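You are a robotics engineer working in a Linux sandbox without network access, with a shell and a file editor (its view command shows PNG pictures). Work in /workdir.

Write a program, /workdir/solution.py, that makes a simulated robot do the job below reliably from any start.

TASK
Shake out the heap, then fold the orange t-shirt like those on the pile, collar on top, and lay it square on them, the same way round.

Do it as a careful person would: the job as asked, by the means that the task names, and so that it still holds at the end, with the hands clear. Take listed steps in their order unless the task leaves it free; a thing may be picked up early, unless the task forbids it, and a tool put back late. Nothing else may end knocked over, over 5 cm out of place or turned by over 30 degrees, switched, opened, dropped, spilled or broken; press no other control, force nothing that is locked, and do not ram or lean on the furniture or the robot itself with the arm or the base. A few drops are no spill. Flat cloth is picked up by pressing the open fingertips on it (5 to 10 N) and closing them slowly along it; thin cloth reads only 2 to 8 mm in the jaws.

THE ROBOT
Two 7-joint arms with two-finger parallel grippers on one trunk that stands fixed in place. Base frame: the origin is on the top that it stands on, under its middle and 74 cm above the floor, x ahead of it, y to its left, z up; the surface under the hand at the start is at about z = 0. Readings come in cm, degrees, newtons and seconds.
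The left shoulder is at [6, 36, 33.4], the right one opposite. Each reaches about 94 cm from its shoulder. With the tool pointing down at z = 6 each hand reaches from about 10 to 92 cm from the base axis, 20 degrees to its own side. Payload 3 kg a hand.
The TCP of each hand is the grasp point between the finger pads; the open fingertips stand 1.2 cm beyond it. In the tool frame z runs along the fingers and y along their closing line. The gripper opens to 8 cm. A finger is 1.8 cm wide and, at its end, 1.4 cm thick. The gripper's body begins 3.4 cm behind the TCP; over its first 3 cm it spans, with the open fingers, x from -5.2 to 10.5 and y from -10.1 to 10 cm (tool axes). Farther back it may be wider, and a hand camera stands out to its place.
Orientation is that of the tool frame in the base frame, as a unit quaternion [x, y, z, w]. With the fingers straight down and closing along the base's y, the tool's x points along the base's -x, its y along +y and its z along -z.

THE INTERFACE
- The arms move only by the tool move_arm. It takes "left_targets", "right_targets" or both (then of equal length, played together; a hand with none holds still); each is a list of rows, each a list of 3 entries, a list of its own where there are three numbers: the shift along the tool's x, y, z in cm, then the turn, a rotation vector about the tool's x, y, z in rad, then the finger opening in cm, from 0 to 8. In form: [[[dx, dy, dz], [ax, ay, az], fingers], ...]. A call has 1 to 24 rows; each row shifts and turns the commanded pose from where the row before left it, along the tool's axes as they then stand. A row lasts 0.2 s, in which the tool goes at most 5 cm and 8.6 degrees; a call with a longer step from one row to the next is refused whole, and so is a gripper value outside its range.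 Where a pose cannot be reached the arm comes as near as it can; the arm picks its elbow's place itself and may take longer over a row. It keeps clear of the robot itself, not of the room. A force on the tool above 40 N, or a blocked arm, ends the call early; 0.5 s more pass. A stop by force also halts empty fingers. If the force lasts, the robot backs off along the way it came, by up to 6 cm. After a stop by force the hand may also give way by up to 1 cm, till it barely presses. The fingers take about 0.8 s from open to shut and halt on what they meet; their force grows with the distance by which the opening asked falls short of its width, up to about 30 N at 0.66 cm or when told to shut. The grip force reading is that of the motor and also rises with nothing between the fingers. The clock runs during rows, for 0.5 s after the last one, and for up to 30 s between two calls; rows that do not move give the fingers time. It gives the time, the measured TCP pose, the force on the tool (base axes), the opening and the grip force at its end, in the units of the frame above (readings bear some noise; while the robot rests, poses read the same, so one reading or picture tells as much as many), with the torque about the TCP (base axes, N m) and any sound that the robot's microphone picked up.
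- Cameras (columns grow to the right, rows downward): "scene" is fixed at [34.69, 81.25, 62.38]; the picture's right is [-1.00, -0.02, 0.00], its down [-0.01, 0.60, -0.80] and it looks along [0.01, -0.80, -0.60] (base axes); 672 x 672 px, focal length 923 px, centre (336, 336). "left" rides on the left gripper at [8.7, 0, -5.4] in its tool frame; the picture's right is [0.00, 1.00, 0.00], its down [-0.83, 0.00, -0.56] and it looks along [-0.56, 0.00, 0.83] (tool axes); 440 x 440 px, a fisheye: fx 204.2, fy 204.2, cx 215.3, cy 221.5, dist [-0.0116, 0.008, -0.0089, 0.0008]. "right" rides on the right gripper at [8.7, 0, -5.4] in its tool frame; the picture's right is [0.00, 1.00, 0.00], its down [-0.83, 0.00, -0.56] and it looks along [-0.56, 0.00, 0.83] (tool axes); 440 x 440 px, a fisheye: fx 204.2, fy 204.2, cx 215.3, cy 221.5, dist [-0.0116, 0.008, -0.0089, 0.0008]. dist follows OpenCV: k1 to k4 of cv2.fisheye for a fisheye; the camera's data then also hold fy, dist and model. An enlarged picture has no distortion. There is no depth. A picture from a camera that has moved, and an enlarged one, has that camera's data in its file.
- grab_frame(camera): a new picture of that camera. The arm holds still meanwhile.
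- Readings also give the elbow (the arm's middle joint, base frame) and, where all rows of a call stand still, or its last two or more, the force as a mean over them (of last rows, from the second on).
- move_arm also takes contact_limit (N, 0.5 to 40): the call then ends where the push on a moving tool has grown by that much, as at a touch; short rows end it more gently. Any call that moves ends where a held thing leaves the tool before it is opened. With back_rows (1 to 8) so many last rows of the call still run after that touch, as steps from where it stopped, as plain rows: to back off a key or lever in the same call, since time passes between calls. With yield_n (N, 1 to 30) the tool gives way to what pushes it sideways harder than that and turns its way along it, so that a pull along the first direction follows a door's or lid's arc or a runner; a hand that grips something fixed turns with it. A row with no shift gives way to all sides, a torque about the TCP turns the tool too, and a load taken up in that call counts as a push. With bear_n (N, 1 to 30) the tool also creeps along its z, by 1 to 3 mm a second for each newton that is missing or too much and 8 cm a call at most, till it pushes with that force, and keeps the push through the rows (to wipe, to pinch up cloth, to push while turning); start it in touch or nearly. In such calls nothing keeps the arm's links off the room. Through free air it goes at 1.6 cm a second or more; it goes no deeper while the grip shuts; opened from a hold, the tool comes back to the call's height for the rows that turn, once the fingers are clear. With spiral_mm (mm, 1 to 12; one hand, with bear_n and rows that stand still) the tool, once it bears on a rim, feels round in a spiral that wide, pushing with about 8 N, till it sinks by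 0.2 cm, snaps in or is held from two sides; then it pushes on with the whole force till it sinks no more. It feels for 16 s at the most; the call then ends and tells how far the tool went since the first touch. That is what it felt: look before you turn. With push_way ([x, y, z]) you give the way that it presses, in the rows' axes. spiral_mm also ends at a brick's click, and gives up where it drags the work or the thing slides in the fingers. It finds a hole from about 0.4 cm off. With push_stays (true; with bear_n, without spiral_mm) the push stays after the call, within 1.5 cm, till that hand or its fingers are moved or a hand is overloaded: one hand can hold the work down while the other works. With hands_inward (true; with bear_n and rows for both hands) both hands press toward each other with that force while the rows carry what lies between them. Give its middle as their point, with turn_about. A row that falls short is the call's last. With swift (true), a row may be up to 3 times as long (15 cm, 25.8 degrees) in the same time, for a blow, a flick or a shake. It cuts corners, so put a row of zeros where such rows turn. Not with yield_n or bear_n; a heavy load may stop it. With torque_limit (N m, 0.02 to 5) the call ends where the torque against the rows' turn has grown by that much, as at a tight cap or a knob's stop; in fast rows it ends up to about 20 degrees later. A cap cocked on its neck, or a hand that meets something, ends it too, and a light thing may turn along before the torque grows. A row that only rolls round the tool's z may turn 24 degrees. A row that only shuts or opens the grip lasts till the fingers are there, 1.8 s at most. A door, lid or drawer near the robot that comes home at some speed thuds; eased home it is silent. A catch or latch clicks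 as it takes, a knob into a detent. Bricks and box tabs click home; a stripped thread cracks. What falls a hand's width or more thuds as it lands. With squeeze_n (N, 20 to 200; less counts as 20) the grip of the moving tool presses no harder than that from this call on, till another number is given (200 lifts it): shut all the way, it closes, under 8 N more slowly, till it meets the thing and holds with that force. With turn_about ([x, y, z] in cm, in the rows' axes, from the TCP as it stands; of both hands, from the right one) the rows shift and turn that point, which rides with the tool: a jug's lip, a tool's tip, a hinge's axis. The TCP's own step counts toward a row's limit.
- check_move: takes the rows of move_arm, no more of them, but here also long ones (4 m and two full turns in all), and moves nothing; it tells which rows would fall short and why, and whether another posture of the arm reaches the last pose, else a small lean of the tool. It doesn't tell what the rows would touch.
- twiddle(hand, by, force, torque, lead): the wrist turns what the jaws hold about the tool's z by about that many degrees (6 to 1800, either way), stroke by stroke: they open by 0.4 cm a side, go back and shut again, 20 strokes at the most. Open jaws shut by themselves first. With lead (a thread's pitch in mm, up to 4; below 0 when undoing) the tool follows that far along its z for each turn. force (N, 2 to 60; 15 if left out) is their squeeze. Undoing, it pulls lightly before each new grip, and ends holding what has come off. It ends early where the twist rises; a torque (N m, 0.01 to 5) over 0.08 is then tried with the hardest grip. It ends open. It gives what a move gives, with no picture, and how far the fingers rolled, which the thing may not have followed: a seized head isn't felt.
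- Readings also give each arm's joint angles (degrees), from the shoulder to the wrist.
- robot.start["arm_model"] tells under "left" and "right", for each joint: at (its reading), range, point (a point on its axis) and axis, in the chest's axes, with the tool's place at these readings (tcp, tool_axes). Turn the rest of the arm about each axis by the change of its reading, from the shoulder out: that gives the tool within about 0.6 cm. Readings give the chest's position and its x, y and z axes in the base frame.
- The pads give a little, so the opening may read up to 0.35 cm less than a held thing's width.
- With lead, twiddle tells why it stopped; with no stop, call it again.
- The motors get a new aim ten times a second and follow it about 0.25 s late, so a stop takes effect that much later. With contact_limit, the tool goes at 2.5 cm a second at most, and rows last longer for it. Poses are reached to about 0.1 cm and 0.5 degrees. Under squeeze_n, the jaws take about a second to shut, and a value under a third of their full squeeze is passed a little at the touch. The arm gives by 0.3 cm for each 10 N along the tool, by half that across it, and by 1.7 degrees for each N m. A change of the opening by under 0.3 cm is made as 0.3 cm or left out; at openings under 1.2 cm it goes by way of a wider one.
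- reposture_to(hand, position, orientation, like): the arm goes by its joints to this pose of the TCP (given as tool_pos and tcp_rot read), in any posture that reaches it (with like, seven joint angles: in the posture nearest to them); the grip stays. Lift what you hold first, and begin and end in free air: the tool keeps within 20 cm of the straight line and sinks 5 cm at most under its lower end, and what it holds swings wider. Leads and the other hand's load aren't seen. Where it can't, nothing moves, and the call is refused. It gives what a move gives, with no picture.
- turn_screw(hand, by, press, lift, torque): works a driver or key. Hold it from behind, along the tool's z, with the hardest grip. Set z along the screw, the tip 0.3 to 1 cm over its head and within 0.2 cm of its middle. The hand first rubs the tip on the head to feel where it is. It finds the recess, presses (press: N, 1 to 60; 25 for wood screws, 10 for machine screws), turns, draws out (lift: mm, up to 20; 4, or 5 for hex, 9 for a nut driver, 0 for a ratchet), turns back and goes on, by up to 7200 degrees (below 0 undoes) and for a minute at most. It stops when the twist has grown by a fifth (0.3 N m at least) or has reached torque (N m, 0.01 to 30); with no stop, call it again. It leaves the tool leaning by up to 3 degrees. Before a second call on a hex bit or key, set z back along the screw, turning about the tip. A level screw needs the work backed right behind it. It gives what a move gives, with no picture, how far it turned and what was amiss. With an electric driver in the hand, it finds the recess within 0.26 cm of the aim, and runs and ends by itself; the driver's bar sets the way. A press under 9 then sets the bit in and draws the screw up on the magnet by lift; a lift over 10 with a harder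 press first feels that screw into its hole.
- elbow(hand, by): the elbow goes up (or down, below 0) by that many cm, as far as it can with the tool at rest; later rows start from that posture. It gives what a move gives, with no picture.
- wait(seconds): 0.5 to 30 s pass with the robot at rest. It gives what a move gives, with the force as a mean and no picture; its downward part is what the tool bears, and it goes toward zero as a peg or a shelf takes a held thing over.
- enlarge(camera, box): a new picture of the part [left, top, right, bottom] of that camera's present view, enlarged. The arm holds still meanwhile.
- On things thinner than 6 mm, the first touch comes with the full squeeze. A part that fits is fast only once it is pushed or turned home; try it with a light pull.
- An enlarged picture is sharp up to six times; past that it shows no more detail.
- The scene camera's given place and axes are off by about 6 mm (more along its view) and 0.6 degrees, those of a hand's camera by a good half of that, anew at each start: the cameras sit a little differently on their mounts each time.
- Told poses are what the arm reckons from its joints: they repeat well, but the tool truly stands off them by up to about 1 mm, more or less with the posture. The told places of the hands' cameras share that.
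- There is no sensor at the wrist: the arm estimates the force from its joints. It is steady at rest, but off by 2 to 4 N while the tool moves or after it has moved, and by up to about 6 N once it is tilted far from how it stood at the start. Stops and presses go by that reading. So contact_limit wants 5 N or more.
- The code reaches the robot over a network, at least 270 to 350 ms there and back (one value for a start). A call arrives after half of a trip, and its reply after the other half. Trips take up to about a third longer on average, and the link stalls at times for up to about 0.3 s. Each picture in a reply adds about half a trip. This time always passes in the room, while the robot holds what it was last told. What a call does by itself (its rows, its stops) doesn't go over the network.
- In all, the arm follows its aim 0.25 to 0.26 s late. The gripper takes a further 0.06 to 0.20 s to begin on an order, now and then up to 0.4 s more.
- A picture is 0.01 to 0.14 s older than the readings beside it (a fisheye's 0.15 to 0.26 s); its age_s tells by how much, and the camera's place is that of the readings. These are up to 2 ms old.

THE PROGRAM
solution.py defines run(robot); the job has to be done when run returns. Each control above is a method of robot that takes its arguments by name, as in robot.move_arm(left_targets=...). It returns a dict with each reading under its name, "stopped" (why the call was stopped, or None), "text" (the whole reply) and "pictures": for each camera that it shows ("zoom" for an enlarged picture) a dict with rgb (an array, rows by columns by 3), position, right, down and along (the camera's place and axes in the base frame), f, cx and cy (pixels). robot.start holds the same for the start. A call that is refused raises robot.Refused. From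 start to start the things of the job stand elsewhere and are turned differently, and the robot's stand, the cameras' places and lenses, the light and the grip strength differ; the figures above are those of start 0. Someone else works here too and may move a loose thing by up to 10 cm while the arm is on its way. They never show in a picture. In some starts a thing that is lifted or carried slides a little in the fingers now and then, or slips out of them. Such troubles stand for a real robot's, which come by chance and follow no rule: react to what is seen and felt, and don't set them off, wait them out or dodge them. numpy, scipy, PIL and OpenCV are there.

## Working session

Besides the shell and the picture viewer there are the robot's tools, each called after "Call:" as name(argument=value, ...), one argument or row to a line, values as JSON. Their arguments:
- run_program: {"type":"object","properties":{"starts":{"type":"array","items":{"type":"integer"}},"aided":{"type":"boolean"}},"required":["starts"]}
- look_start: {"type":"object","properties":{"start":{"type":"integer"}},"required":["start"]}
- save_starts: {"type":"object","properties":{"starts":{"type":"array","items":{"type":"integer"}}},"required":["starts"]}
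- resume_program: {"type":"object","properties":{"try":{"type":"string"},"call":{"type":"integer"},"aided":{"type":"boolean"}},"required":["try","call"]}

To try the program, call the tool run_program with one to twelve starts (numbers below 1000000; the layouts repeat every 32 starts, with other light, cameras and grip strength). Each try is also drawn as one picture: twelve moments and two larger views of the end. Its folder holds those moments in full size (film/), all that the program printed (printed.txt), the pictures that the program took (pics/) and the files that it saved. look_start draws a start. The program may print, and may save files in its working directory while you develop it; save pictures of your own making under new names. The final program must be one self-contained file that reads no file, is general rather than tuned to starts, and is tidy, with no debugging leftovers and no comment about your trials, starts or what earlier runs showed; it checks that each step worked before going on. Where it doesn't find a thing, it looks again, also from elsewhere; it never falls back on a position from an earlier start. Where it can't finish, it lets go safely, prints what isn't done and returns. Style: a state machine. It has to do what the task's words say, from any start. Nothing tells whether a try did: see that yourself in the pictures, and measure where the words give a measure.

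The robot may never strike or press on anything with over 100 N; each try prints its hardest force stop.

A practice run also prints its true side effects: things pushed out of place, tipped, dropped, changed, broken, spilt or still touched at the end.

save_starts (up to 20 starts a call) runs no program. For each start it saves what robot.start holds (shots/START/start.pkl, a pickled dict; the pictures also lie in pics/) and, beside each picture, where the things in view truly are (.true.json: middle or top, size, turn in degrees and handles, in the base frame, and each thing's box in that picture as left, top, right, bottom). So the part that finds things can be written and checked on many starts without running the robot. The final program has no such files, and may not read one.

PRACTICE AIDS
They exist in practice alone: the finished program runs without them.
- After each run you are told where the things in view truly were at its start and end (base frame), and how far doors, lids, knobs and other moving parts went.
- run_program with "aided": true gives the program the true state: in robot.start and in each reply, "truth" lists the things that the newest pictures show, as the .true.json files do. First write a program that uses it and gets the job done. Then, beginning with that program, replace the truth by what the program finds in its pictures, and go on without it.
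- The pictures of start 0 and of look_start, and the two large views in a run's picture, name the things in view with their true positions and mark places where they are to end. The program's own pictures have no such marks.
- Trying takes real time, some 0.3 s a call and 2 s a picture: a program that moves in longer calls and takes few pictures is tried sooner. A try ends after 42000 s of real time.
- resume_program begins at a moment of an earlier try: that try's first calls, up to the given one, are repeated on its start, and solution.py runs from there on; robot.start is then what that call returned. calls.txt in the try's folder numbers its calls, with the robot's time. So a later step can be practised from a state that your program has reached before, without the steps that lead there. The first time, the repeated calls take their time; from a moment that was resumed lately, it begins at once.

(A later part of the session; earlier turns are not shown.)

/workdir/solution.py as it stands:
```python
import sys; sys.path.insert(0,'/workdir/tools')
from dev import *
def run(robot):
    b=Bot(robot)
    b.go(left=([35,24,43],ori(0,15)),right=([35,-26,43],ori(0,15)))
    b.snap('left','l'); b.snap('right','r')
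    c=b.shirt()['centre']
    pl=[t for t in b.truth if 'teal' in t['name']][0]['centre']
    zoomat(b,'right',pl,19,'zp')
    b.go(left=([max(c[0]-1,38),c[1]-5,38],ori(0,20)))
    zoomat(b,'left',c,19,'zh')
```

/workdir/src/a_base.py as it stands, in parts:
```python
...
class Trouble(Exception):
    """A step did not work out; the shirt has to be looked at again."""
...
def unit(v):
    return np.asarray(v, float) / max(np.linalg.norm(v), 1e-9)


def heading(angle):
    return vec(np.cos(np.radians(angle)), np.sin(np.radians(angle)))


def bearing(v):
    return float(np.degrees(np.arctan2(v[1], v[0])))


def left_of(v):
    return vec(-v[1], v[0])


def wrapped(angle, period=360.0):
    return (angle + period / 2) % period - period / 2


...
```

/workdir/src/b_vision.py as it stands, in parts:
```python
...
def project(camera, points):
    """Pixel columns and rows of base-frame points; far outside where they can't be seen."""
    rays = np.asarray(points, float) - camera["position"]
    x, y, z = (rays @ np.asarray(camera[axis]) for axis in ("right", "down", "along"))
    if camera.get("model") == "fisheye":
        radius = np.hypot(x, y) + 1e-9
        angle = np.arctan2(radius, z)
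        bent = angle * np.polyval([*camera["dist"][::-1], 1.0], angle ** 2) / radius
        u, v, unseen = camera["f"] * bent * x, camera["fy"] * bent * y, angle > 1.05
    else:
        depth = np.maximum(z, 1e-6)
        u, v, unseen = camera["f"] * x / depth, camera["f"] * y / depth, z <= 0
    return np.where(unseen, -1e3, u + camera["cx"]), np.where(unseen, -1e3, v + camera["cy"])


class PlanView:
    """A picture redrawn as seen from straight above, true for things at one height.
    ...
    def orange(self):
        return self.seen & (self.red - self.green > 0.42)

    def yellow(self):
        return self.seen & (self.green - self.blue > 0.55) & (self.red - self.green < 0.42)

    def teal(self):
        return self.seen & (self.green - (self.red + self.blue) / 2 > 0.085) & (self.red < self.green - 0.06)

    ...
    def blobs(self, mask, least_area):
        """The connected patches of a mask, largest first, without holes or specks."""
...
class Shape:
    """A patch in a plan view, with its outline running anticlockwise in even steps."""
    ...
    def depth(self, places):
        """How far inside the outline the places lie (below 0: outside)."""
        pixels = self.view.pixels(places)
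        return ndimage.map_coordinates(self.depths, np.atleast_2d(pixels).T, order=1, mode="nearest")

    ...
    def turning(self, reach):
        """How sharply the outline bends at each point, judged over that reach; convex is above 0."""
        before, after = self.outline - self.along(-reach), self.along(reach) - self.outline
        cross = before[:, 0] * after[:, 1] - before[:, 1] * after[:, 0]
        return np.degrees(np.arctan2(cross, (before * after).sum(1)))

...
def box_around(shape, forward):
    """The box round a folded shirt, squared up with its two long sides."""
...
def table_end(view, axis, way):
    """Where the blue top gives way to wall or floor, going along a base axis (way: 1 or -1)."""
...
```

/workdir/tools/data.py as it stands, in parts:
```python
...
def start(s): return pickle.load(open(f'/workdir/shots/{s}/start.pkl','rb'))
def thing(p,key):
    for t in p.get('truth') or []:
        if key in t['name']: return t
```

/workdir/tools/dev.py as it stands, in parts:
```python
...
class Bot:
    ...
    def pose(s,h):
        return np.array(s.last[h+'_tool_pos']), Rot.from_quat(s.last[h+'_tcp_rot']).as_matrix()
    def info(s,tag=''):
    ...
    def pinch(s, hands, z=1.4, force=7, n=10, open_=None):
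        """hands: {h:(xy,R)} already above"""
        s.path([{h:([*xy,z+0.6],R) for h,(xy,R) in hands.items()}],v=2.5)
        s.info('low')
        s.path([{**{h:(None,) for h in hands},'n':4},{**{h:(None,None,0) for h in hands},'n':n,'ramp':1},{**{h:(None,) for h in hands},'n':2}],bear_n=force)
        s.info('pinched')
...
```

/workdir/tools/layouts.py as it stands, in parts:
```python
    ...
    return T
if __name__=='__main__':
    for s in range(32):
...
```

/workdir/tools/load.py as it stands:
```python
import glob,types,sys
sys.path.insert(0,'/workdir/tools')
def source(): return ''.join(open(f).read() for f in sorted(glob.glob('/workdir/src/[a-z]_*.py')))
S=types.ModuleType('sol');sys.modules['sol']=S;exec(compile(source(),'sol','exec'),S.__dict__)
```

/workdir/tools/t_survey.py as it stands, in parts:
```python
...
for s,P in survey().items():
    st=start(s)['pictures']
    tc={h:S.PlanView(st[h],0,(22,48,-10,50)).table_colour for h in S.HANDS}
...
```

View /workdir/viz/a.png

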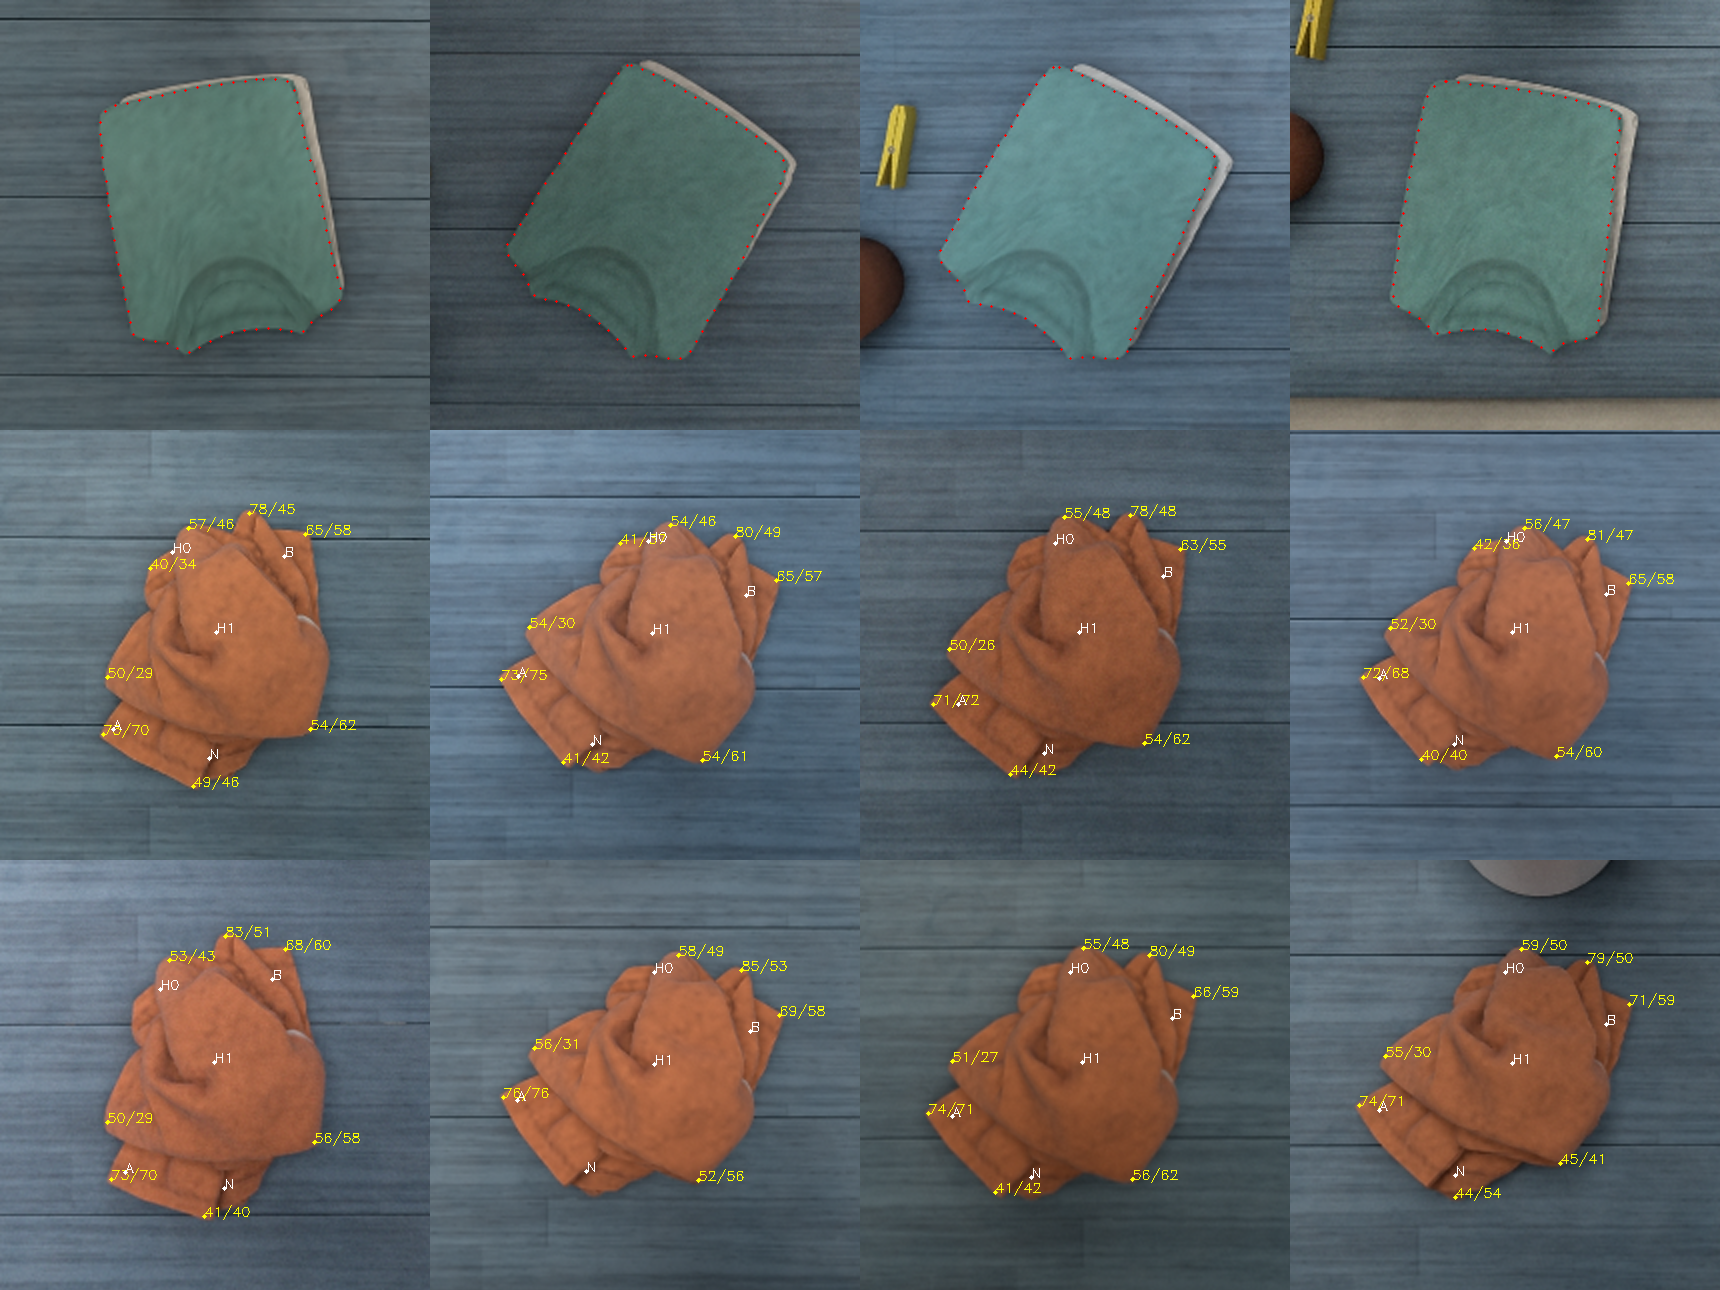

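```bash
cd /workdir; cat >> src/b_vision.py <<'EOF'

@dataclass
class Hem:
    """A straight, square end as wide as the shirt. up points from it into the shirt."""
    middle: np.ndarray
    up: np.ndarray
    width: float
    error: float


def find_hems(shape):
    """The outline's ends that look like the hem, best first."""
    outline, hems = shape.outline, []
    corners = shape.corners(3.0, 40)
    for i in corners:
        for j in corners:
            edge = np.roll(outline, -i, axis=0)[:(j - i) % len(outline) + 1]
            if not 24 < np.linalg.norm(edge[-1] - edge[0]) < 35 or len(edge) * Shape.STEP > 40:
                continue
            core = edge[10:-10]
            way = np.linalg.svd(core - core.mean(0), full_matrices=False)[2][0]
            way = way * np.sign(way @ (edge[-1] - edge[0]))
            axes = np.stack([way, left_of(way)], 1)
            steps = np.arange(10, 30)
            first, second = ((outline[k % len(outline)] - core.mean(0)) @ axes for k in (i - steps, j + steps))
            if min(first[-1, 1], second[-1, 1]) < 5.0:
                continue
            low, high = np.median(first[:, 0]), np.median(second[:, 0])
            ends = [core.mean(0) + side * way for side in (low, high)]
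            error = (np.abs((core - core.mean(0)) @ axes[:, 1]).max() + np.ptp(first[:, 0]) / 2
                     + np.ptp(second[:, 0]) / 2 + abs(high - low - 2 * SHIRT_HALF_WIDTH) / 2
                     + np.maximum(-shape.depth(ends) - 0.8, 0).sum())
            hems.append(Hem((ends[0] + ends[1]) / 2, axes[:, 1], high - low, error))
    return sorted(hems, key=lambda hem: hem.error)


@dataclass
class Spread:
    """The shirt lying straight: the middle between its collar's points, and the way to its hem."""
    top: np.ndarray
    down: np.ndarray
    length: float = SHIRT_LENGTH
    misfit: float = 0.0

    def place(self, down, aside):
        return self.top + np.multiply.outer(down, self.down) + np.multiply.outer(aside, left_of(self.down))

    def local(self, places):
        return ((np.asarray(places) - self.top) @ np.stack([self.down, left_of(self.down)], 1)).T


def fit_spread(shape, guess, half_widths):
    """Fits the neckline, the shoulders and the two sides (left, right: their distances from the middle)."""
    left, right = half_widths
    aside = np.arange(-min(right - 1.5, 11), min(left - 1.5, 11) + 0.1, 0.5)
    neckline = np.interp(np.abs(aside), [0, 3, 5, 6, 13.5], [0.8, 0.55, 0.0, 0.7, 4.3])
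    down, across = guess.local(shape.outline)
    core = np.abs(across) < 6
    top = guess.place(down[core].min(), 0)
    length = np.median(down[core & (down > down.mean())]) - down[core].min()
    body = np.linspace(21, max(length - 3, 24), 14)
    marks_down = np.r_[neckline, body, body]
    marks_aside = np.r_[aside, 0 * body + left, 0 * body - right]

    def spread(values):
        return Spread(values[:2], heading(values[2]))

    fit = optimize.least_squares(lambda values: shape.depth(spread(values).place(marks_down, marks_aside)),
                                 [*top, bearing(guess.down)], loss="soft_l1", f_scale=0.5, diff_step=1e-3,
                                 x_scale=[1, 1, 2])
    found = spread(fit.x)
    down, across = found.local(shape.outline)
    found.length = float(np.median(down[(np.abs(across) < 7) & (down > down.mean())]))
    found.misfit = float(np.percentile(np.abs(fit.fun), 92))
    return found


def shows_print(shape):
    return np.sum(shape.view.yellow() & ndimage.binary_erosion(shape.mask, iterations=4)) > 1.5 * PlanView.SCALE ** 2


def far_ends(shape):
    """The two points of the outline that lie farthest apart, the left one first."""
    hull = cv2.convexHull(shape.outline.astype("f4"))[:, 0].astype(float)
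    apart = np.linalg.norm(hull[:, None] - hull[None], axis=2)
    ends = hull[list(np.unravel_index(apart.argmax(), apart.shape))]
    return ends[np.argsort(-ends[:, 1])]


def flaps(shape):
    """Sharp corners that stand out of the outline, as cuffs do, best first.

    Each comes with the way along its straighter edge and the way from that edge into the cloth.
    """
    sharpness = np.minimum(shape.turning(2.0), shape.turning(4.0))
    found = []
    for index in shape.corners(2.0, 35):
        corner = shape.outline[index]
        edges = []
        for way in (1, -1):
            run = shape.outline[(index + way * np.arange(2, 28)) % len(shape.outline)]
            along = unit(run[-1] - run[0])
            edges.append((np.abs((run - run[0]) @ left_of(along)).max(), along, way * left_of(along)))
        _, along, inward = min(edges, key=lambda edge: edge[0])
        found.append((sharpness[index] + 3 * np.linalg.norm(corner - shape.centre), corner, along, inward))
    return [flap[1:] for flap in sorted(found, key=lambda flap: -flap[0])]

EOF
cat > src/d_task.py <<'EOF'

# ---------------------------------------------------------------- the job

PRESS_HEIGHT = 2.3
HEM_HANG = 41.5


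def closing_along(way):
    """The yaw at which the fingers close along this direction."""
    return bearing(way) - 90


def yaw_choices(yaw):
    return [wrapped(yaw, 180) + half_turn for half_turn in (-180, 0, 180)]


def turned(way, angle):
    return np.linalg.norm(way) * heading(bearing(way) + angle)


class Job:
    """The state machine: each state is a method that returns the next state's name."""

    def __init__(self, robot):
        self.arms = Arms(robot)
        self.room = self.arms.room
        self.table_colours = {hand: PlanView(robot.start["pictures"][hand], 0, (22, 48, -10, 50)).table_colour
                              for hand in HANDS}
        self.start_picture = robot.start["pictures"]["right"]
        self.shirt = None
        self.shirt_near = vec(38, 28)
        self.spread = None
        self.last_state = None
        self.visits = {}

    # ------------------------------------------------------------ looking

    def view(self, hand, picture, height, box=None):
        box = box or (2, self.room.wall - 0.5, self.room.right + 0.5, self.room.left - 0.5)
        return PlanView(picture, height, box, self.table_colours[hand])

    def lookout(self, over):
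        return Aim(vec(np.clip(over[0] + 4, 34, self.room.wall - 13), over[1], 38), 0.0, 8.0, (10.0, 0.0))

    def go_look(self, hand, over):
        """Takes one camera over a place, and the other hand out of its way."""
        other = OTHER[hand]
        y = np.clip(over[1], self.room.right + 16, self.room.left - 14)
        aside = SIDE[other] * max(SIDE[other] * y + 27, 20)
        goal = {hand: self.lookout((over[0], y)), other: self.lookout((32, aside))}
        if all(np.linalg.norm(goal[h].place - self.arms.place(h)) < 2 and abs(self.arms.aims[h].yaw) < 5
               for h in HANDS):
            return
        self.travel(goal)

    def travel(self, goal):
        """Moves empty hands through the air; when their ways cross, one after the other."""
        here = self.arms.aims
        clear = {h: here[h].to(at(here[h].place, max(here[h].place[2], 13))) for h in goal}
        over = {h: aim.to(at(aim.place, max(aim.place[2], 13))) for h, aim in goal.items()}
        routes = [[clear, over]]
        if len(goal) == 2:
            for first in HANDS:
                routes.append([clear, {first: over[first]}, over])
                routes.append([clear, {first: over[first].to(over[first].place + [0, 14 * SIDE[first], 8])},
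                               {OTHER[first]: over[OTHER[first]]}, over])
        route = min(routes, key=lambda r: self.room.effort(self.arms.track(r, 8.0)[1:]) + 3 * len(r))
        self.arms.move(route)
        self.arms.raise_elbows()

    def orange_things(self, hand, picture, height):
        view = self.view(hand, picture, height)
        shapes = view.blobs(view.orange() | view.yellow(), 60)
        return [shape for shape in shapes if all(np.linalg.norm(shape.centre - pot) > 9 for pot in self.room.pots)]

    def find_shirt(self, height=0.6):
        """The shirt's outline, seen from straight above."""
        places = [self.shirt_near, vec(36, 30), vec(36, 0), vec(36, -32), vec(56, 10)]
        centred = False
        while places:
            over = places.pop(0)
            hand = "left" if over[1] > -16 else "right"
            self.go_look(hand, over)
            shapes = self.orange_things(hand, self.arms.picture(hand), height)
            if not shapes:
                continue
            self.shirt_near = shapes[0].centre
            if not centred and np.linalg.norm(self.lookout(self.shirt_near).place - self.arms.place(hand)) > 7:
                places.insert(0, self.shirt_near)
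                centred = True
                continue
            rim = shapes[0].outline[::8]
            rim = rim + 2.5 * (rim - self.shirt_near) / np.linalg.norm(rim - self.shirt_near, axis=1)[:, None]
            picture = self.arms.picture(hand, np.c_[rim, np.full(len(rim), height)])
            self.shirt = (self.orange_things(hand, picture, height) or shapes)[0]
            return self.shirt
        raise Trouble("the orange shirt is nowhere to be seen")

    def find_pile(self):
        """Measures the pile and notes the pots beside it."""
        known = [self.room.pile.centre] if self.room.pile else []
        for over in known + [vec(34, -32), vec(50, -40), vec(30, -15), vec(36, 20)]:
            hand = "right" if over[1] < 10 else "left"
            self.go_look(hand, over)
            picture = self.arms.picture(hand)
            pile = find_pile(self.view(hand, picture, PILE_HEIGHT - 0.2))
            if pile:
                self.room.pile = pile
                tops = self.view(hand, picture, POT_HEIGHT - 2)
                self.room.pots = [shape.centre for shape in tops.blobs(tops.orange(), 50)
                                  if shape.area < 220 and shape.centre[1] < pile.centre[1]]
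                return pile
        raise Trouble("the pile is nowhere to be seen")

    def pile_edge(self, near=0.0, far=200.0):
        """How far to the left the pile reaches between these distances from the robot."""
        pile = self.room.pile
        side = np.array([pile.place(a * pile.length, b * pile.width)
                         for a in np.linspace(-0.52, 0.52, 15) for b in np.linspace(-0.5, 0.56, 9)])
        return max(side[(side[:, 0] > near) & (side[:, 0] < far), 1], default=-60.0)

    # ------------------------------------------------------------ handling

    def easiest(self, plans):
        """The plan (a list of steps) that strains the arms least."""
        efforts = [self.room.effort(plan) for plan in plans]
        if not plans or min(efforts) >= IMPOSSIBLE:
            raise Trouble("the hands have no room to take the shirt there")
        return plans[int(np.argmin(efforts))]

    def both_ways(self, plan_for, yaws):
        """The plan for every way round that the hands can be turned."""
        return [plan_for({"left": left, "right": right})
                for left in yaw_choices(yaws["left"]) for right in yaw_choices(yaws["right"])]

    def take(self, grips, **options):
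        """Pinches the cloth, and makes sure that every hand has some."""
        aside = {OTHER[h]: self.lookout((32, SIDE[OTHER[h]] * max(SIDE[OTHER[h]] * grips[h].place[1] + 34, 22)))
                 for h in grips if OTHER[h] not in grips}
        self.travel({**grips, **aside})
        gaps = self.arms.pinch(grips, **options)
        if min(gaps.values()) < 0.08:
            raise Trouble("a pinch came up empty")
        return gaps

    def carry(self, steps, **options):
        """Moves with the cloth held, and makes sure that it is still held."""
        self.arms.move(steps, **options)
        if any(self.arms.gap(hand) < 0.05 for hand in steps[-1] if hand in HANDS):
            raise Trouble("the cloth slipped out of the fingers")

    def let_go(self, hands, opening=3.5):
        opened = {h: self.arms.aims[h].to(self.arms.aims[h].place, gap=opening, lean=tuple(self.arms.lean(h)))
                  for h in hands}
        self.arms.move([{**opened, "rows": 3}, {**opened, "rows": 2},
                        {h: aim.to(aim.place + [0, 0, 9]) for h, aim in opened.items()}], speed=3.0)

    def shake(self, hands):
        held = {hand: self.arms.aims[hand] for hand in hands}
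        jerks = [{h: aim.to(aim.place - [0, 0, dip]) for h, aim in held.items()} for dip in (9, 9, 0, 0) * 2]
        self.carry(jerks, speed=12.0, keep_lean=True, swift=True)

    # ------------------------------------------------------------ states

    def survey(self):
        """Finds the walls, the table's edge and the pile."""
        x, y, _ = self.start_picture["position"]
        self.room.wall = table_end(self.view("right", self.start_picture, 0, (x - 5, 110, y - 15, y + 15)),
                                   0, 1) or self.room.wall
        self.go_look("right", (32, -30))
        left, right = (self.arms.picture(hand) for hand in HANDS)
        self.room.wall = table_end(self.view("right", right, 0, (25, 110, -22, 8)), 0, 1) or self.room.wall
        self.room.left = table_end(self.view("left", left, 0, (16, 45, 20, 100)), 1, 1) or self.room.left
        self.room.right = -100.0
        beyond_pile = self.find_pile().corners()[:, 1].min() - 3
        self.room.right = table_end(self.view("right", right, 0, (14, 45, -100, beyond_pile)), 1, -1) or -60.0
        shapes = self.orange_things("left", left, 3.0)
        if shapes:
            self.shirt_near = shapes[0].centre
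        return "inspect"

    def inspect(self):
        """Looks how the shirt lies and chooses what brings it nearer to lying flat, back up."""
        shirt = self.find_shirt()
        hems = [hem for hem in find_hems(shirt) if hem.error < 5.0] if self.visits.get("hang") else []
        if hems:
            self.hem = hem = hems[0]
            face_up = shows_print(shirt)
            self.spread = fit_spread(shirt, Spread(hem.middle, -hem.up), (SHIRT_HALF_WIDTH,) * 2)
            if not face_up and self.spread.misfit < 1.1 and abs(bearing(self.spread.down)) < 12:
                return "fold_left"
            if not face_up or hem.up[0] > -0.2:
                return "turn_over"
        if self.last_state == "hang" and np.linalg.norm(np.subtract(*far_ends(shirt))) > 34:
            return "shake_open"
        return "hang"

    def hang(self):
        """Lifts the shirt by one corner, shakes it, and draws it out along the table."""
        x, end = min(38.0, self.room.wall - 13), max(-18.0, self.pile_edge(28, 48) + 6)
        plans = []
        for corner, along, inward in flaps(self.shirt):
            grip = corner + 2.3 * along + 1.3 * inward
            turn = wrapped(90 - bearing(self.shirt.centre - corner))
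            plans = [[{hand: Aim(at(grip, PRESS_HEIGHT), yaw, 3.0, level=True)},
                      {hand: Aim(at(grip, 22), yaw, 0.0)},
                      {hand: Aim(vec(x, end + 36, 57), yaw + share * turn, 0.0)},
                      {hand: Aim(vec(x, end, 3), yaw + share * turn, 0.0)}]
                     for hand in HANDS for share in (1, 0) for yaw in yaw_choices(closing_along(along))]
            if min(map(self.room.effort, plans)) < 25:
                break
        grips, lifted, hanging, drawn_out = min(plans, key=lambda plan: self.room.effort(plan) + 4 * (
            next(iter(plan[0].values())).yaw == next(iter(plan[-1].values())).yaw))
        self.take(grips)
        self.carry([lifted, hanging])
        self.shake(grips)
        self.carry([{h: aim.to(aim.place + [0, 2, -12]) for h, aim in hanging.items()},
                    {h: aim.to(aim.place + [0, 2, 6]) for h, aim in drawn_out.items()}, drawn_out])
        self.let_go(grips)
        self.shirt_near = vec(x, end + 22)
        return "inspect"

    def pair(self, x, y, z, span, yaws, gap=0.0):
        """A step with the hands side by side, span apart."""
        return {h: Aim(vec(x, y + SIDE[h] * span / 2, z), yaws[h], gap) for h in HANDS}

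    def shake_open(self):
        """Holds the drawn-out shirt up by its two ends, shakes it open and lays it down hem first."""
        ends = dict(zip(HANDS, far_ends(self.shirt)))
        way = unit(ends["left"] - ends["right"])
        grips = {h: ends[h] - 2.3 * SIDE[h] * unit(ends[h] - self.shirt.centre) * SIDE[h] for h in HANDS}
        span = np.linalg.norm(grips["left"] - grips["right"]) + 0.5
        turn = wrapped(90 - bearing(way))
        y = max(0.0, self.pile_edge() + 19)
        near = np.clip(self.room.wall - 40, 25, 30)
        far = min(near + 30, self.room.wall - 10)

        def plan_for(yaws):
            after = {h: yaws[h] + turn for h in HANDS}
            return [{h: Aim(at(grips[h], PRESS_HEIGHT), yaws[h], 4.0, level=True) for h in HANDS},
                    self.pair(near + 6, y, 50, span, after), self.pair(near + 1, y, 35, span, after),
                    self.pair(far, y, max(near + 34 - far, 7), span, after), self.pair(far, y, 7, span, after)]

        plan = self.easiest(self.both_ways(plan_for, {h: bearing(way) for h in HANDS}))
        self.take(plan[0])
        self.carry([{h: aim.to(at(aim.place, 20), gap=0.0) for h, aim in plan[0].items()}, plan[1]])
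        self.shake(HANDS)
        self.carry(plan[2:])
        self.let_go(HANDS)
        self.shirt_near = vec((near + far) / 2, y)
        return "inspect"

    def turn_over(self):
        """Holds the shirt up by its hem, shakes it, and lays it back up, the collar toward the robot."""
        hem = self.hem
        way = left_of(hem.up) * np.sign(left_of(hem.up)[1])
        span = hem.width - 4.0
        grips = {h: hem.middle + SIDE[h] * span / 2 * way + 1.0 * hem.up for h in HANDS}
        turn = wrapped(90 - bearing(way))
        last = self.room.wall - 10.5
        top = np.clip(last - 41, 11, 20)
        y = max(0.0, self.pile_edge() + 19, self.pile_edge(top + 8, top + 22) + 26)
        spare = max(top + 40 - last, 0)

        def plan_for(yaws):
            after = {h: yaws[h] + turn for h in HANDS}
            lay = [(top, 45), (top + 4, 37), (top + 20, 21)]
            lay += [(top + 40, 2.6)] if spare < 2 else [(last + 1, spare + 1), (last - spare / 2, 0.8 * spare + 2),
                                                       (last - spare, 3.0)]
            return [{h: Aim(at(grips[h], PRESS_HEIGHT), yaws[h], 3.5, level=True) for h in HANDS},
                    self.pair(32, y, 54, span, after)] + [self.pair(x, y, z, span, after) for x, z in lay]

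        plan = self.easiest(self.both_ways(plan_for, {h: closing_along(hem.up) for h in HANDS}))
        self.take(plan[0])
        self.carry([{h: aim.to(at(aim.place[:2] + 6 * hem.up, 22), gap=0.0) for h, aim in plan[0].items()}, plan[1]])
        self.shake(HANDS)
        self.carry([plan[2], {**plan[2], "rows": 3}], speed=3.5)
        self.carry(plan[3:], speed=3.8)
        self.let_go(HANDS)
        self.shirt_near = vec((top + last) / 2 if spare else top + 20, y)
        return "inspect"

    def arc(self, starts, ends, count, rise=0.75):
        """Steps that swing held cloth over a fold line, from the start aims to the end aims."""
        steps = []
        for angle in np.pi * np.arange(1, count + 1) / count:
            step = {}
            for hand, end in ends.items():
                chord = end.place - starts[hand].place
                place = starts[hand].place + chord * (1 - np.cos(angle)) / 2
                step[hand] = end.to(place + [0, 0, rise * np.linalg.norm(chord) / 2 * np.sin(angle)])
            steps.append(step)
        return steps

    def fold_side(self, hand):
        """Folds the side on this hand's side onto the back, the other hand taking the sleeve."""
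        side, spread = SIDE[hand], self.spread
        down, aside = spread.local(self.shirt.outline)
        aside = side * aside
        cuff = np.argmax(aside - 0.12 * (down - 14) ** 2)
        corner_down = min(spread.length - 2.2, (self.room.wall - 7 - spread.top[0]))
        corner_aside = aside[np.abs(down - corner_down) < 0.5].max()
        marks = {hand: (corner_down, corner_aside), OTHER[hand]: (down[cuff], aside[cuff])}
        fold = self.room.pile.width / 2 + 0.4
        outward = side * left_of(spread.down)

        def plan_for(yaws):
            return [{h: Aim(at(spread.place(d, side * (a - 1.0)), PRESS_HEIGHT), yaws[h], 3.5, level=True)
                     for h, (d, a) in marks.items()},
                    {h: Aim(at(spread.place(d, side * (2 * fold - (a - 2.6))), 2.5), yaws[h], 0.0)
                     for h, (d, a) in marks.items()}]

        grips, ends = self.easiest(self.both_ways(plan_for, {h: closing_along(outward) for h in HANDS}))
        self.take(grips, drift={h: -1.6 * outward for h in HANDS})
        self.carry(self.arc(self.arms.aims, ends, 8))
        self.let_go(HANDS, 3.0)
        return fold

    def fold_left(self):
        fold = self.fold_side("left")
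        self.shirt_near = self.spread.place(self.spread.length / 2, -4)
        self.spread = fit_spread(self.find_shirt(), self.spread, (fold, SHIRT_HALF_WIDTH))
        return "fold_right"

    def fold_right(self):
        fold = self.fold_side("right")
        self.shirt_near = self.spread.place(self.spread.length / 2, 0)
        self.spread = fit_spread(self.find_shirt(0.9), self.spread, (fold, fold))
        return "fold_hem"

    def fold_hem(self):
        """Folds the lower half up over the back."""
        spread = self.spread
        grip_down = min(spread.length - 2.4, self.room.wall - 12 - spread.top[0])
        crease = self.room.pile.length - 1.5
        end_down = max(2 * crease - (grip_down - 1.6) + 1.0, 16.0 - spread.top[0])

        def plan_for(yaws):
            return [{h: Aim(at(spread.place(grip_down, 7.0 * SIDE[h]), 3.2), yaws[h], 3.5, level=True) for h in HANDS},
                    {h: Aim(at(spread.place(end_down, 7.0 * SIDE[h]), 3.8), yaws[h], 0.0) for h in HANDS}]

        grips, ends = self.easiest(self.both_ways(plan_for, {h: closing_along(spread.down) for h in HANDS}))
        self.take(grips, drift={h: -1.6 * spread.down for h in HANDS})
        self.carry(self.arc(self.arms.aims, ends, 14), speed=4.0)
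        self.let_go(HANDS, 3.5)
        self.shirt_near = spread.place(crease / 2, 0)
        self.packet = box_around(self.find_shirt(1.3), -spread.down)
        return "stack"

    def stack(self):
        """Lifts the packet by its fold, which turns it over, and lays it on the pile, collar first."""
        packet, pile = self.packet, self.find_pile()
        span = 13.6
        turn = wrapped(bearing(pile.forward) - bearing(-packet.forward))
        hang = pile.length + 0.5

        def over_pile(ahead, z, yaws):
            return {h: Aim(at(pile.place(pile.length / 2 + ahead, SIDE[h] * span / 2), PILE_HEIGHT + z),
                           yaws[h] + turn, 0.0) for h in HANDS}

        def plan_for(yaws):
            grips = {h: Aim(at(packet.place(2.8 - packet.length / 2, -SIDE[h] * span / 2), 4.2), yaws[h], 3.0,
                            level=True) for h in HANDS}
            lay = [(1.0, hang + 4), (0.5, hang), (-3.0, hang - 5), (-11.0, hang - 12), (1.2 - hang, 3.4)]
            return [grips] + [over_pile(ahead, z, yaws) for ahead, z in lay]

        plan = self.easiest(self.both_ways(plan_for, {h: closing_along(packet.forward) for h in HANDS}))
        self.take(plan[0], force=6.0)
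        lifted = [{h: aim.to(at(aim.place[:2] + back * packet.forward, z), gap=0.0) for h, aim in plan[0].items()}
                  for back, z in ((2, 10), (8, 20), (8, PILE_HEIGHT + hang + 4))]
        self.carry(lifted, speed=3.0)
        self.carry([plan[1], {**plan[1], "rows": 3}], speed=3.5)
        self.carry(plan[2:], speed=2.2)
        self.let_go(HANDS, 3.0)
        self.shirt_near = pile.centre
        return "check"

    def check(self):
        self.laid = box_around(self.find_shirt(PILE_HEIGHT + 1.5), self.room.pile.forward)
        return "done"

    def recover(self):
        """Puts down whatever is held and takes the hands up."""
        holding = [hand for hand in HANDS if 0.05 < self.arms.gap(hand) < 2.5]
        high = {h: self.arms.aims[h].to(at(self.arms.place(h), 9), gap=0.0) for h in holding
                if self.arms.place(h)[2] > 10}
        if high:
            self.arms.move([high])
        self.let_go(HANDS)
        return "inspect"

    def run(self):
        state = "survey"
        while state != "done":
            self.visits[state] = self.visits.get(state, 0) + 1
            if self.visits[state] > 12:
                print("Not done: the shirt is not folded on the pile.")
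                return
            try:
                following = getattr(self, state)()
            except Trouble as trouble:
                print(f"{state}: {trouble}")
                following = "recover"
            self.last_state, state = state, following
        print("The shirt lies folded on the pile.")


def run(robot):
    Job(robot).run()
EOF
cat > tools/hooks.py <<'EOF'


# ======== dev hooks
import pickle, os, re, sys, time, copy
np.set_printoptions(precision=1, suppress=True, linewidth=200)
CFG = __CFG__
START = int(re.search(r'start(\d+)', os.getcwd()).group(1))
class Spy:
    def __init__(s, robot, n):
        s.r = robot; s.start = robot.start; s.Refused = robot.Refused; s.n = n; s.pics = []; s.tag = ''; s.t = 0; s.truth = None
    def __getattr__(s, name):
        def call(**kw):
            s.n += 1
            r = getattr(s.r, name)(**kw)
            s.t = r.get('time_s', s.t)
            for k, p in r.get('pictures', {}).items():
                s.truth = r.get('truth'); s.pics.append(dict(p, tag=s.tag, truth=s.truth, call=s.n, cam=kw.get('camera'), zoom=k == 'zoom'))
            if 'left_tool_pos' in r:
                extra = [k for k in r if 'short' in k or 'reach' in k or 'clear' in k or 'sound' in k or 'heard' in k]
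                f = lambda v: ','.join('%.1f' % x for x in v)
                A = getattr(s, 'arms', None)
                open('log.txt', 'a').write(f"{s.n} {s.tag} {name} t={s.t} n={len(kw.get('left_targets') or kw.get('right_targets') or [])} " + ' '.join(
                    f"{h[0].upper()}({f(r[h+'_tool_pos'])}) g{r[h+'_finger_gap']} Fz{r[h+'_contact_force'][2]} E({','.join('%.0f'%x for x in r[h+'_elbow'])})" for h in HANDS)
                    + f" {r['stopped'] or ''} {[(k, r[k]) for k in extra] or ''}\n")
            return r
        return call
def say(*a):
    open('notes.txt', 'a').write(' '.join(str(x) for x in a) + '\n')
def shirt_truth(spy):
    for t in spy.truth or []:
        if t['name'].startswith('orange'): return t
class Stop(Exception): pass
def run(robot):
    res = CFG.get('resume')
    if res:
        d = pickle.load(open(f'/workdir/runs/{res[0]}/state{res[1]}.pkl', 'rb'))
        spy = Spy(robot, res[1]); now = robot.start; spy.start = d.pop('start'); job = Job(spy)
        first = d.pop('state'); job.arms.readings = d.pop('readings'); job.arms.aims = d.pop('aims'); job.room.__dict__.update(d.pop('room')); job.__dict__.update(thaw(d))
        job.room.pile = thaw(job.room.pile); job.arms.aims = thaw(job.arms.aims); first = CFG.get('first', first)
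    else:
        spy = Spy(robot, 0); job = Job(spy); first = None
    t0 = time.time(); trail = []
    def wrap(name):
        inner = getattr(job, name)
        def state():
            spy.tag = name
            d = {k: freeze(v) for k, v in job.__dict__.items() if k not in ('arms', 'room') and not callable(v)}
            d.update(start=spy.start, state=name, readings=job.arms.readings, aims=freeze(job.arms.aims), room=freeze(job.room.__dict__))
            pickle.dump(d, open(f'state{spy.n}.pkl', 'wb'))
            trail.append(f'{name}@{spy.n}')
            say('==', name, 'call', spy.n, 't', spy.t, 'real %.0f' % (time.time() - t0))
            if name in CFG.get('stop', ()) or job.visits.get(name, 0) > CFG.get('limit', {}).get(name, 99) or time.time() - t0 > CFG.get('real', 1e9): raise Stop
            try: return inner()
            finally:
                pickle.dump(spy.pics, open('pics.pkl', 'wb'))
                for k in ('hem', 'spread', 'packet', 'laid'):
                    if getattr(job, k, None) is not None and repr(getattr(job, k)) != seen.get(k): seen[k] = repr(getattr(job, k)); say('  ', k, re.sub(r'(\.\d\d)\d+', r'\1', seen[k]).replace('array', '').replace('np.float64', ''))
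                t = shirt_truth(spy)
                if t: say('   open', t['lies_open'], 'top', t['top_z'])
        setattr(job, name, state)
    seen = {}
    for name in STATES: wrap(name)
    if 'setup' in globals(): setup(job, spy)
    try: job.run(first) if first else job.run()
    except Stop: pass
    print(' '.join(trail), 't', spy.t, 'real %.0f' % (time.time() - t0))
def freeze(v):
    if isinstance(v, dict): return {k: freeze(x) for k, x in v.items()}
    if type(v).__name__ in ('Shape', 'PlanView', 'Box', 'Aim', 'Hem', 'Spread'): return ('obj', type(v).__name__, freeze(v.__dict__))
    if isinstance(v, list): return [freeze(x) for x in v]
    return v.astype('f2') if isinstance(v, np.ndarray) and v.size > 1e4 and v.dtype.kind == 'f' and False else v
def thaw(v):
    if isinstance(v, dict): return {k: thaw(x) for k, x in v.items()}
    if isinstance(v, list): return [thaw(x) for x in v]
    if isinstance(v, tuple) and len(v) == 3 and isinstance(v[0], str) and v[0] == 'obj':
        o = object.__new__(globals()[v[1]]); o.__dict__.update(thaw(v[2])); return o
    return v
STATES = [n for n in ('survey', 'inspect', 'hang', 'shake_open', 'turn_over', 'fold_left', 'fold_right', 'fold_hem', 'stack', 'check', 'recover', 'adjust', 'smooth', 'fetch', 'give_up') if hasattr(Job, n)]
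EOF
cat > tools/build.py <<'EOF'
import glob,sys
# build.py final | build.py "dict(stop=[..],resume=('013_start0',24))" [extra.py]
src=''.join(open(f).read() for f in sorted(glob.glob('/workdir/src/[a-z]_*.py')))
if sys.argv[1]!='final':
    src+=open('/workdir/tools/hooks.py').read().replace('__CFG__',sys.argv[1])
    for f in sys.argv[2:]: src+=open(f).read()
open('/workdir/solution.py','w').write(src);compile(src,'s','exec');print(len(src.split('\n')),'lines')
EOF
python3 - <<'EOF'
s=open('/workdir/src/d_task.py').read()
s=s.replace('''    def run(self):
        state = "survey"
''','''    def run(self, state="survey"):
''')
open('/workdir/src/d_task.py','w').write(s)
EOF
df -h /workdir | tail -1; du -sh runs; free -g | head -2
```

```text
/dev/vda        252G  1.8G   80G   3% /
278M	runs
               total        used        free      shared  buff/cache   available
Mem:               3           0           3           0           0           3
```

```bash
cd /workdir; python3 - <<'EOF'
s=open('tools/hooks.py').read()
s=s.replace("""    if type(v).__name__ in ('Shape', 'PlanView',""","""    if type(v).__name__ == 'PlanView': return ('obj', 'PlanView', dict(origin=v.origin))
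    if type(v).__name__ == 'Shape': return ('obj', 'Shape', freeze({k: (x.astype('f4') if k == 'depths' else x) for k, x in v.__dict__.items() if k not in ('mask',)}))
    if type(v).__name__ in (""")
s=s.replace("    return v.astype('f2') if isinstance(v, np.ndarray) and v.size > 1e4 and v.dtype.kind == 'f' and False else v","    return v")
open('tools/hooks.py','w').write(s)
EOF
cat > tools/mock.py <<'EOF'
from load import S;from data import *;from layouts import WALL
import numpy as np,cv2,sys,time
from scipy.spatial.transform import Rotation as Rot
np.set_printoptions(precision=1,suppress=True,linewidth=200)
D=survey()
LEFT={**{i:55 for i in range(32)},4:60,8:60,10:60,21:60,7:65,14:65,18:65,30:65,16:70}
HALF=[(0,.8),(3,.55),(5,0),(6,.7),(13.5,4.3),(23.5,10.5),(19.5,18.3),(15.6,17)]
def flat(L,l=None,r=None):
    side=lambda w:[(v,u) for u,v in HALF]+[(L,15.6)] if w is None else [(v,u) for u,v in HALF[:4]]+[(2.2,w),(L,w)]
    return np.array(side(l)+[(v,-u) for v,u in side(r)[::-1]])
class Mock:
    class Refused(Exception): pass
    def __init__(m,s):
        m.start=start(s);m.s=s;m.r={k:v for k,v in m.start.items() if k not in('pictures','arm_model')};m.rows=0;m.calls=0;m.log=[]
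        m.tc={h:S.PlanView(m.start['pictures'][h],0,(22,48,-10,50)).table_colour for h in S.HANDS}
        v=S.PlanView(D[s][1],4,(10,WALL[s]-1,LEFT[s]-132,0),m.tc['right']);m.pile=v.blobs(v.teal(),200)[0].outline
        v=S.PlanView(D[s][1],8,(10,WALL[s]-1,LEFT[s]-132,0),m.tc['right']);m.pot=v.blobs(v.orange(),50)[0].outline
        t=thing(D[s][0],'orange');t0=thing(D[0][3],'orange');v=S.PlanView(D[0][3],.6,(20,64,10,54),S.PlanView(start(0)['pictures']['left'],0,(22,48,-10,50)).table_colour)
        o=v.blobs(v.orange(),100)[0].outline-t0['centre'][:2];a=np.radians(S.bearing(np.subtract(t['neck'],t['centre']))-S.bearing(np.subtract(t0['neck'],t0['centre'])))
        m.shirt=o@np.array([[np.cos(a),np.sin(a)],[-np.sin(a),np.cos(a)]])+t['centre'][:2];m.z=.6;m.print=False
    def move_arm(m,left_targets=None,right_targets=None,**k):
        m.calls+=1;m.rows+=len(left_targets or right_targets);r=dict(m.r);f=3 if k.get('swift') else 1
        for h,rows in(('left',left_targets),('right',right_targets)):
            if not rows: continue
            assert len(rows)<=24
            p=np.array(r[h+'_tool_pos']);R=Rot.from_quat(r[h+'_tcp_rot'])
            for d,a,g in rows:
                assert np.linalg.norm(d)<=5*f and np.degrees(np.linalg.norm(a))<=8.6*f and 0<=g<=8,(d,a,g)
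                p=p+R.apply(d);R=R*Rot.from_rotvec(a)
                if g>1 and r[h+'_finger_gap']<1: m.rel[h]=p.copy();m.log.append((m.job.state,'rel',h,p,R))
                r[h+'_finger_gap']=max(g,.3)
            if 'bear_n' in k: m.log.append((m.job.state,'pin',h,p,R))
            r[h+'_tool_pos']=p.tolist();r[h+'_tcp_rot']=R.as_quat().tolist();r[h+'_elbow']=[0,0,99]
        r['stopped']=None;m.r=r
        if m.rel: m.script();m.rel={}
        return r
    rel={}
    def script(m):
        st=m.job.state;c=np.mean(list(m.rel.values()),0)[:2]
        if st=='hang': m.shirt=c+np.array([(0,-2),(6,15),(6,32),(0,44),(-4,36),(-7,20)])
        if st=='shake_open':
            x=np.clip(WALL[m.s]-40,25,30)-1;L=min(38,WALL[m.s]-4-x);m.shirt=np.array([x+L,c[1]])+flat(L)*[-1,1];m.print=True
        if st=='turn_over':
            x=np.clip(WALL[m.s]-51.5,11,20);m.L=min(41,WALL[m.s]-9-x);m.o=np.array([x,c[1]]);m.shirt=m.o+flat(m.L);m.print=False
        if st=='fold_left': m.shirt=m.o+flat(m.L,9.1)
        if st=='fold_right': m.shirt=m.o+flat(m.L,9.1,9.1)
        if st=='fold_hem': m.shirt=m.o+flat(20,9.1,9.1)
        if st=='stack': m.shirt=m.pile;m.z=5.7
    def elbow(m,**k): return m.r
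    def wait(m,**k): return m.r
    def render(m,h):
        cam=m.job.arms.camera(h);u,v=np.meshgrid(np.arange(440.),np.arange(440.));x=(u-cam['cx'])/cam['f'];y=(v-cam['cy'])/cam['fy'];d=np.hypot(x,y)+1e-9;th=d*(1+.0116*d*d)
        ray=(np.sin(th)*x/d)[...,None]*cam['right']+(np.sin(th)*y/d)[...,None]*cam['down']+np.cos(th)[...,None]*cam['along']
        hit=lambda z:cam['position'][:2]+ray[...,:2]*((z-cam['position'][2])/np.minimum(ray[...,2],-1e-3))[...,None]
        P=hit(0);im=np.ones((440,440,3));im[(P[...,0]>WALL[m.s])|(P[...,1]>LEFT[m.s])|(P[...,1]<LEFT[m.s]-133)]=(1.52,1.23,1)
        for poly,z,c in((m.pile,4,(1.1,1.33,1.15)),(m.pot,8,(1.3,.65,.4)),(m.shirt,m.z,(1.9,.95,.55))):
            T=cv2.fillPoly(np.zeros((1000,2000),'u1'),[((poly+[0,100])[:,::-1]*10).round().astype('i4')],1);Q=hit(z)
            im[cv2.remap(T,((Q[...,1]+100)*10).astype('f4'),(Q[...,0]*10).astype('f4'),0)>0]=c
        if m.print: im[np.linalg.norm(hit(0)-m.shirt.mean(0),axis=-1)<2]=(2,1.8,.5)
        return dict(cam,rgb=np.clip(im*m.tc[h],0,255).astype('u1'))
    def grab_frame(m,camera): m.calls+=1;return {'pictures':{camera:m.render(camera)}}
    def enlarge(m,camera,box): m.calls+=1;return {'pictures':{'zoom':m.render(camera)}}
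def go(s,verbose=False):
    m=Mock(s);t=time.process_time();m.job=job=S.Job(m);trail=[]
    for n in ('survey','inspect','hang','shake_open','turn_over','fold_left','fold_right','fold_hem','stack','check','recover','adjust'):
        if not hasattr(job,n): continue
        def w(n=n,f=getattr(job,n)):
            job.state=n;trail.append(n[:6])
            if n=='recover' or len(trail)>16: raise KeyError
            return f()
        setattr(job,n,w)
    try: job.run()
    except KeyError: pass
    print(s,'wall',WALL[s],trail[-1],len(trail),'rows',m.rows,'calls',m.calls,'cpu %.0f'%(time.process_time()-t),'|',*['%s.%s.%s(%d,%d)'%(st[-4:],k,h[0],*l) for st,k,h,p,R in m.log for z in[-R.as_matrix()[:,2]] for l in[np.round(S.unit(z[:2])*np.degrees(np.arccos(min(z[2],1))))] if np.linalg.norm(l)>22])
    if verbose:
        for st,k,h,p,R in m.log: M=R.as_matrix();print('   ',st,k,h,p,'cam dir',M[:2,0],'lean',S.unit(-M[:2,2])*np.degrees(np.arccos(min(-M[2,2],1))))
if __name__=='__main__':
    ss=[int(a) for a in sys.argv[1:]] or range(32)
    for s in ss: go(s,len(ss)==1)
EOF
cd tools; time python3 mock.py 0
```

```text
The shirt lies folded on the pile.
0 wall 65 check 13 rows 666 calls 81 cpu 35 | _hem.rel.r(35,-10)
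    hang pin left [49.5 25.2  2.3] cam dir [-0.9  0.5] lean [-0. -0.]
    hang rel left [ 38. -18.   3.] cam dir [-0.4  0.9] lean [-0.  5.]
    shake_open pin left [38.  23.2  2.3] cam dir [0. 1.] lean [ -0. -10.]
    shake_open pin right [ 38.  -17.    2.3] cam dir [-0. -1.] lean [0. 0.]
    shake_open rel left [55.  20.3  7. ] cam dir [-0.  1.] lean [-20.  -0.]
    shake_open rel right [ 55.  -20.3   7. ] cam dir [-0. -1.] lean [-20.  -0.]
    turn_over pin left [25.1 13.5  2.3] cam dir [-0.   0.9] lean [ -0. -20.]
    turn_over pin right [ 25.1 -13.7   2.3] cam dir [ 0. -1.] lean [ 5. 10.]
    turn_over rel left [53.5 13.8  2.6] cam dir [-0.  1.] lean [-5.  0.]
    turn_over rel right [ 53.5 -13.4   2.6] cam dir [-0. -1.] lean [-5.  0.]
    fold_left pin left [52.2 13.1  2.3] cam dir [ 1. -0.] lean [-0. -0.]
    fold_left pin right [25.4 20.3  2.3] cam dir [-1.  0.] lean [-0. -0.]
    fold_right pin left [ 25.9 -19.7   2.3] cam dir [1. 0.] lean [-0.  0.]
    fold_right pin right [ 52.3 -12.8   2.3] cam dir [-1. -0.] lean [ 5. -0.]
    fold_hem pin left [49.1 14.   3.2] cam dir [-0.2  1. ] lean [-0.  0.]
    fold_hem pin right [51.7  0.2  3.2] cam dir [ 0.2 -1. ] lean [-0.  0.]
    fold_hem rel left [16.6  7.7  3.8] cam dir [-0.2  0.9] lean [  5. -20.]
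    fold_hem rel right [19.2 -6.   3.8] cam dir [ 0.1 -1. ] lean [ 35. -10.]
    stack pin left [30.6  7.   4.2] cam dir [0. 1.] lean [-0.  0.]
    stack pin right [30.5 -6.6  4.2] cam dir [-0. -1.] lean [-0. -5.]
real	0m35.794s
user	0m35.240s
sys	0m0.474s
```

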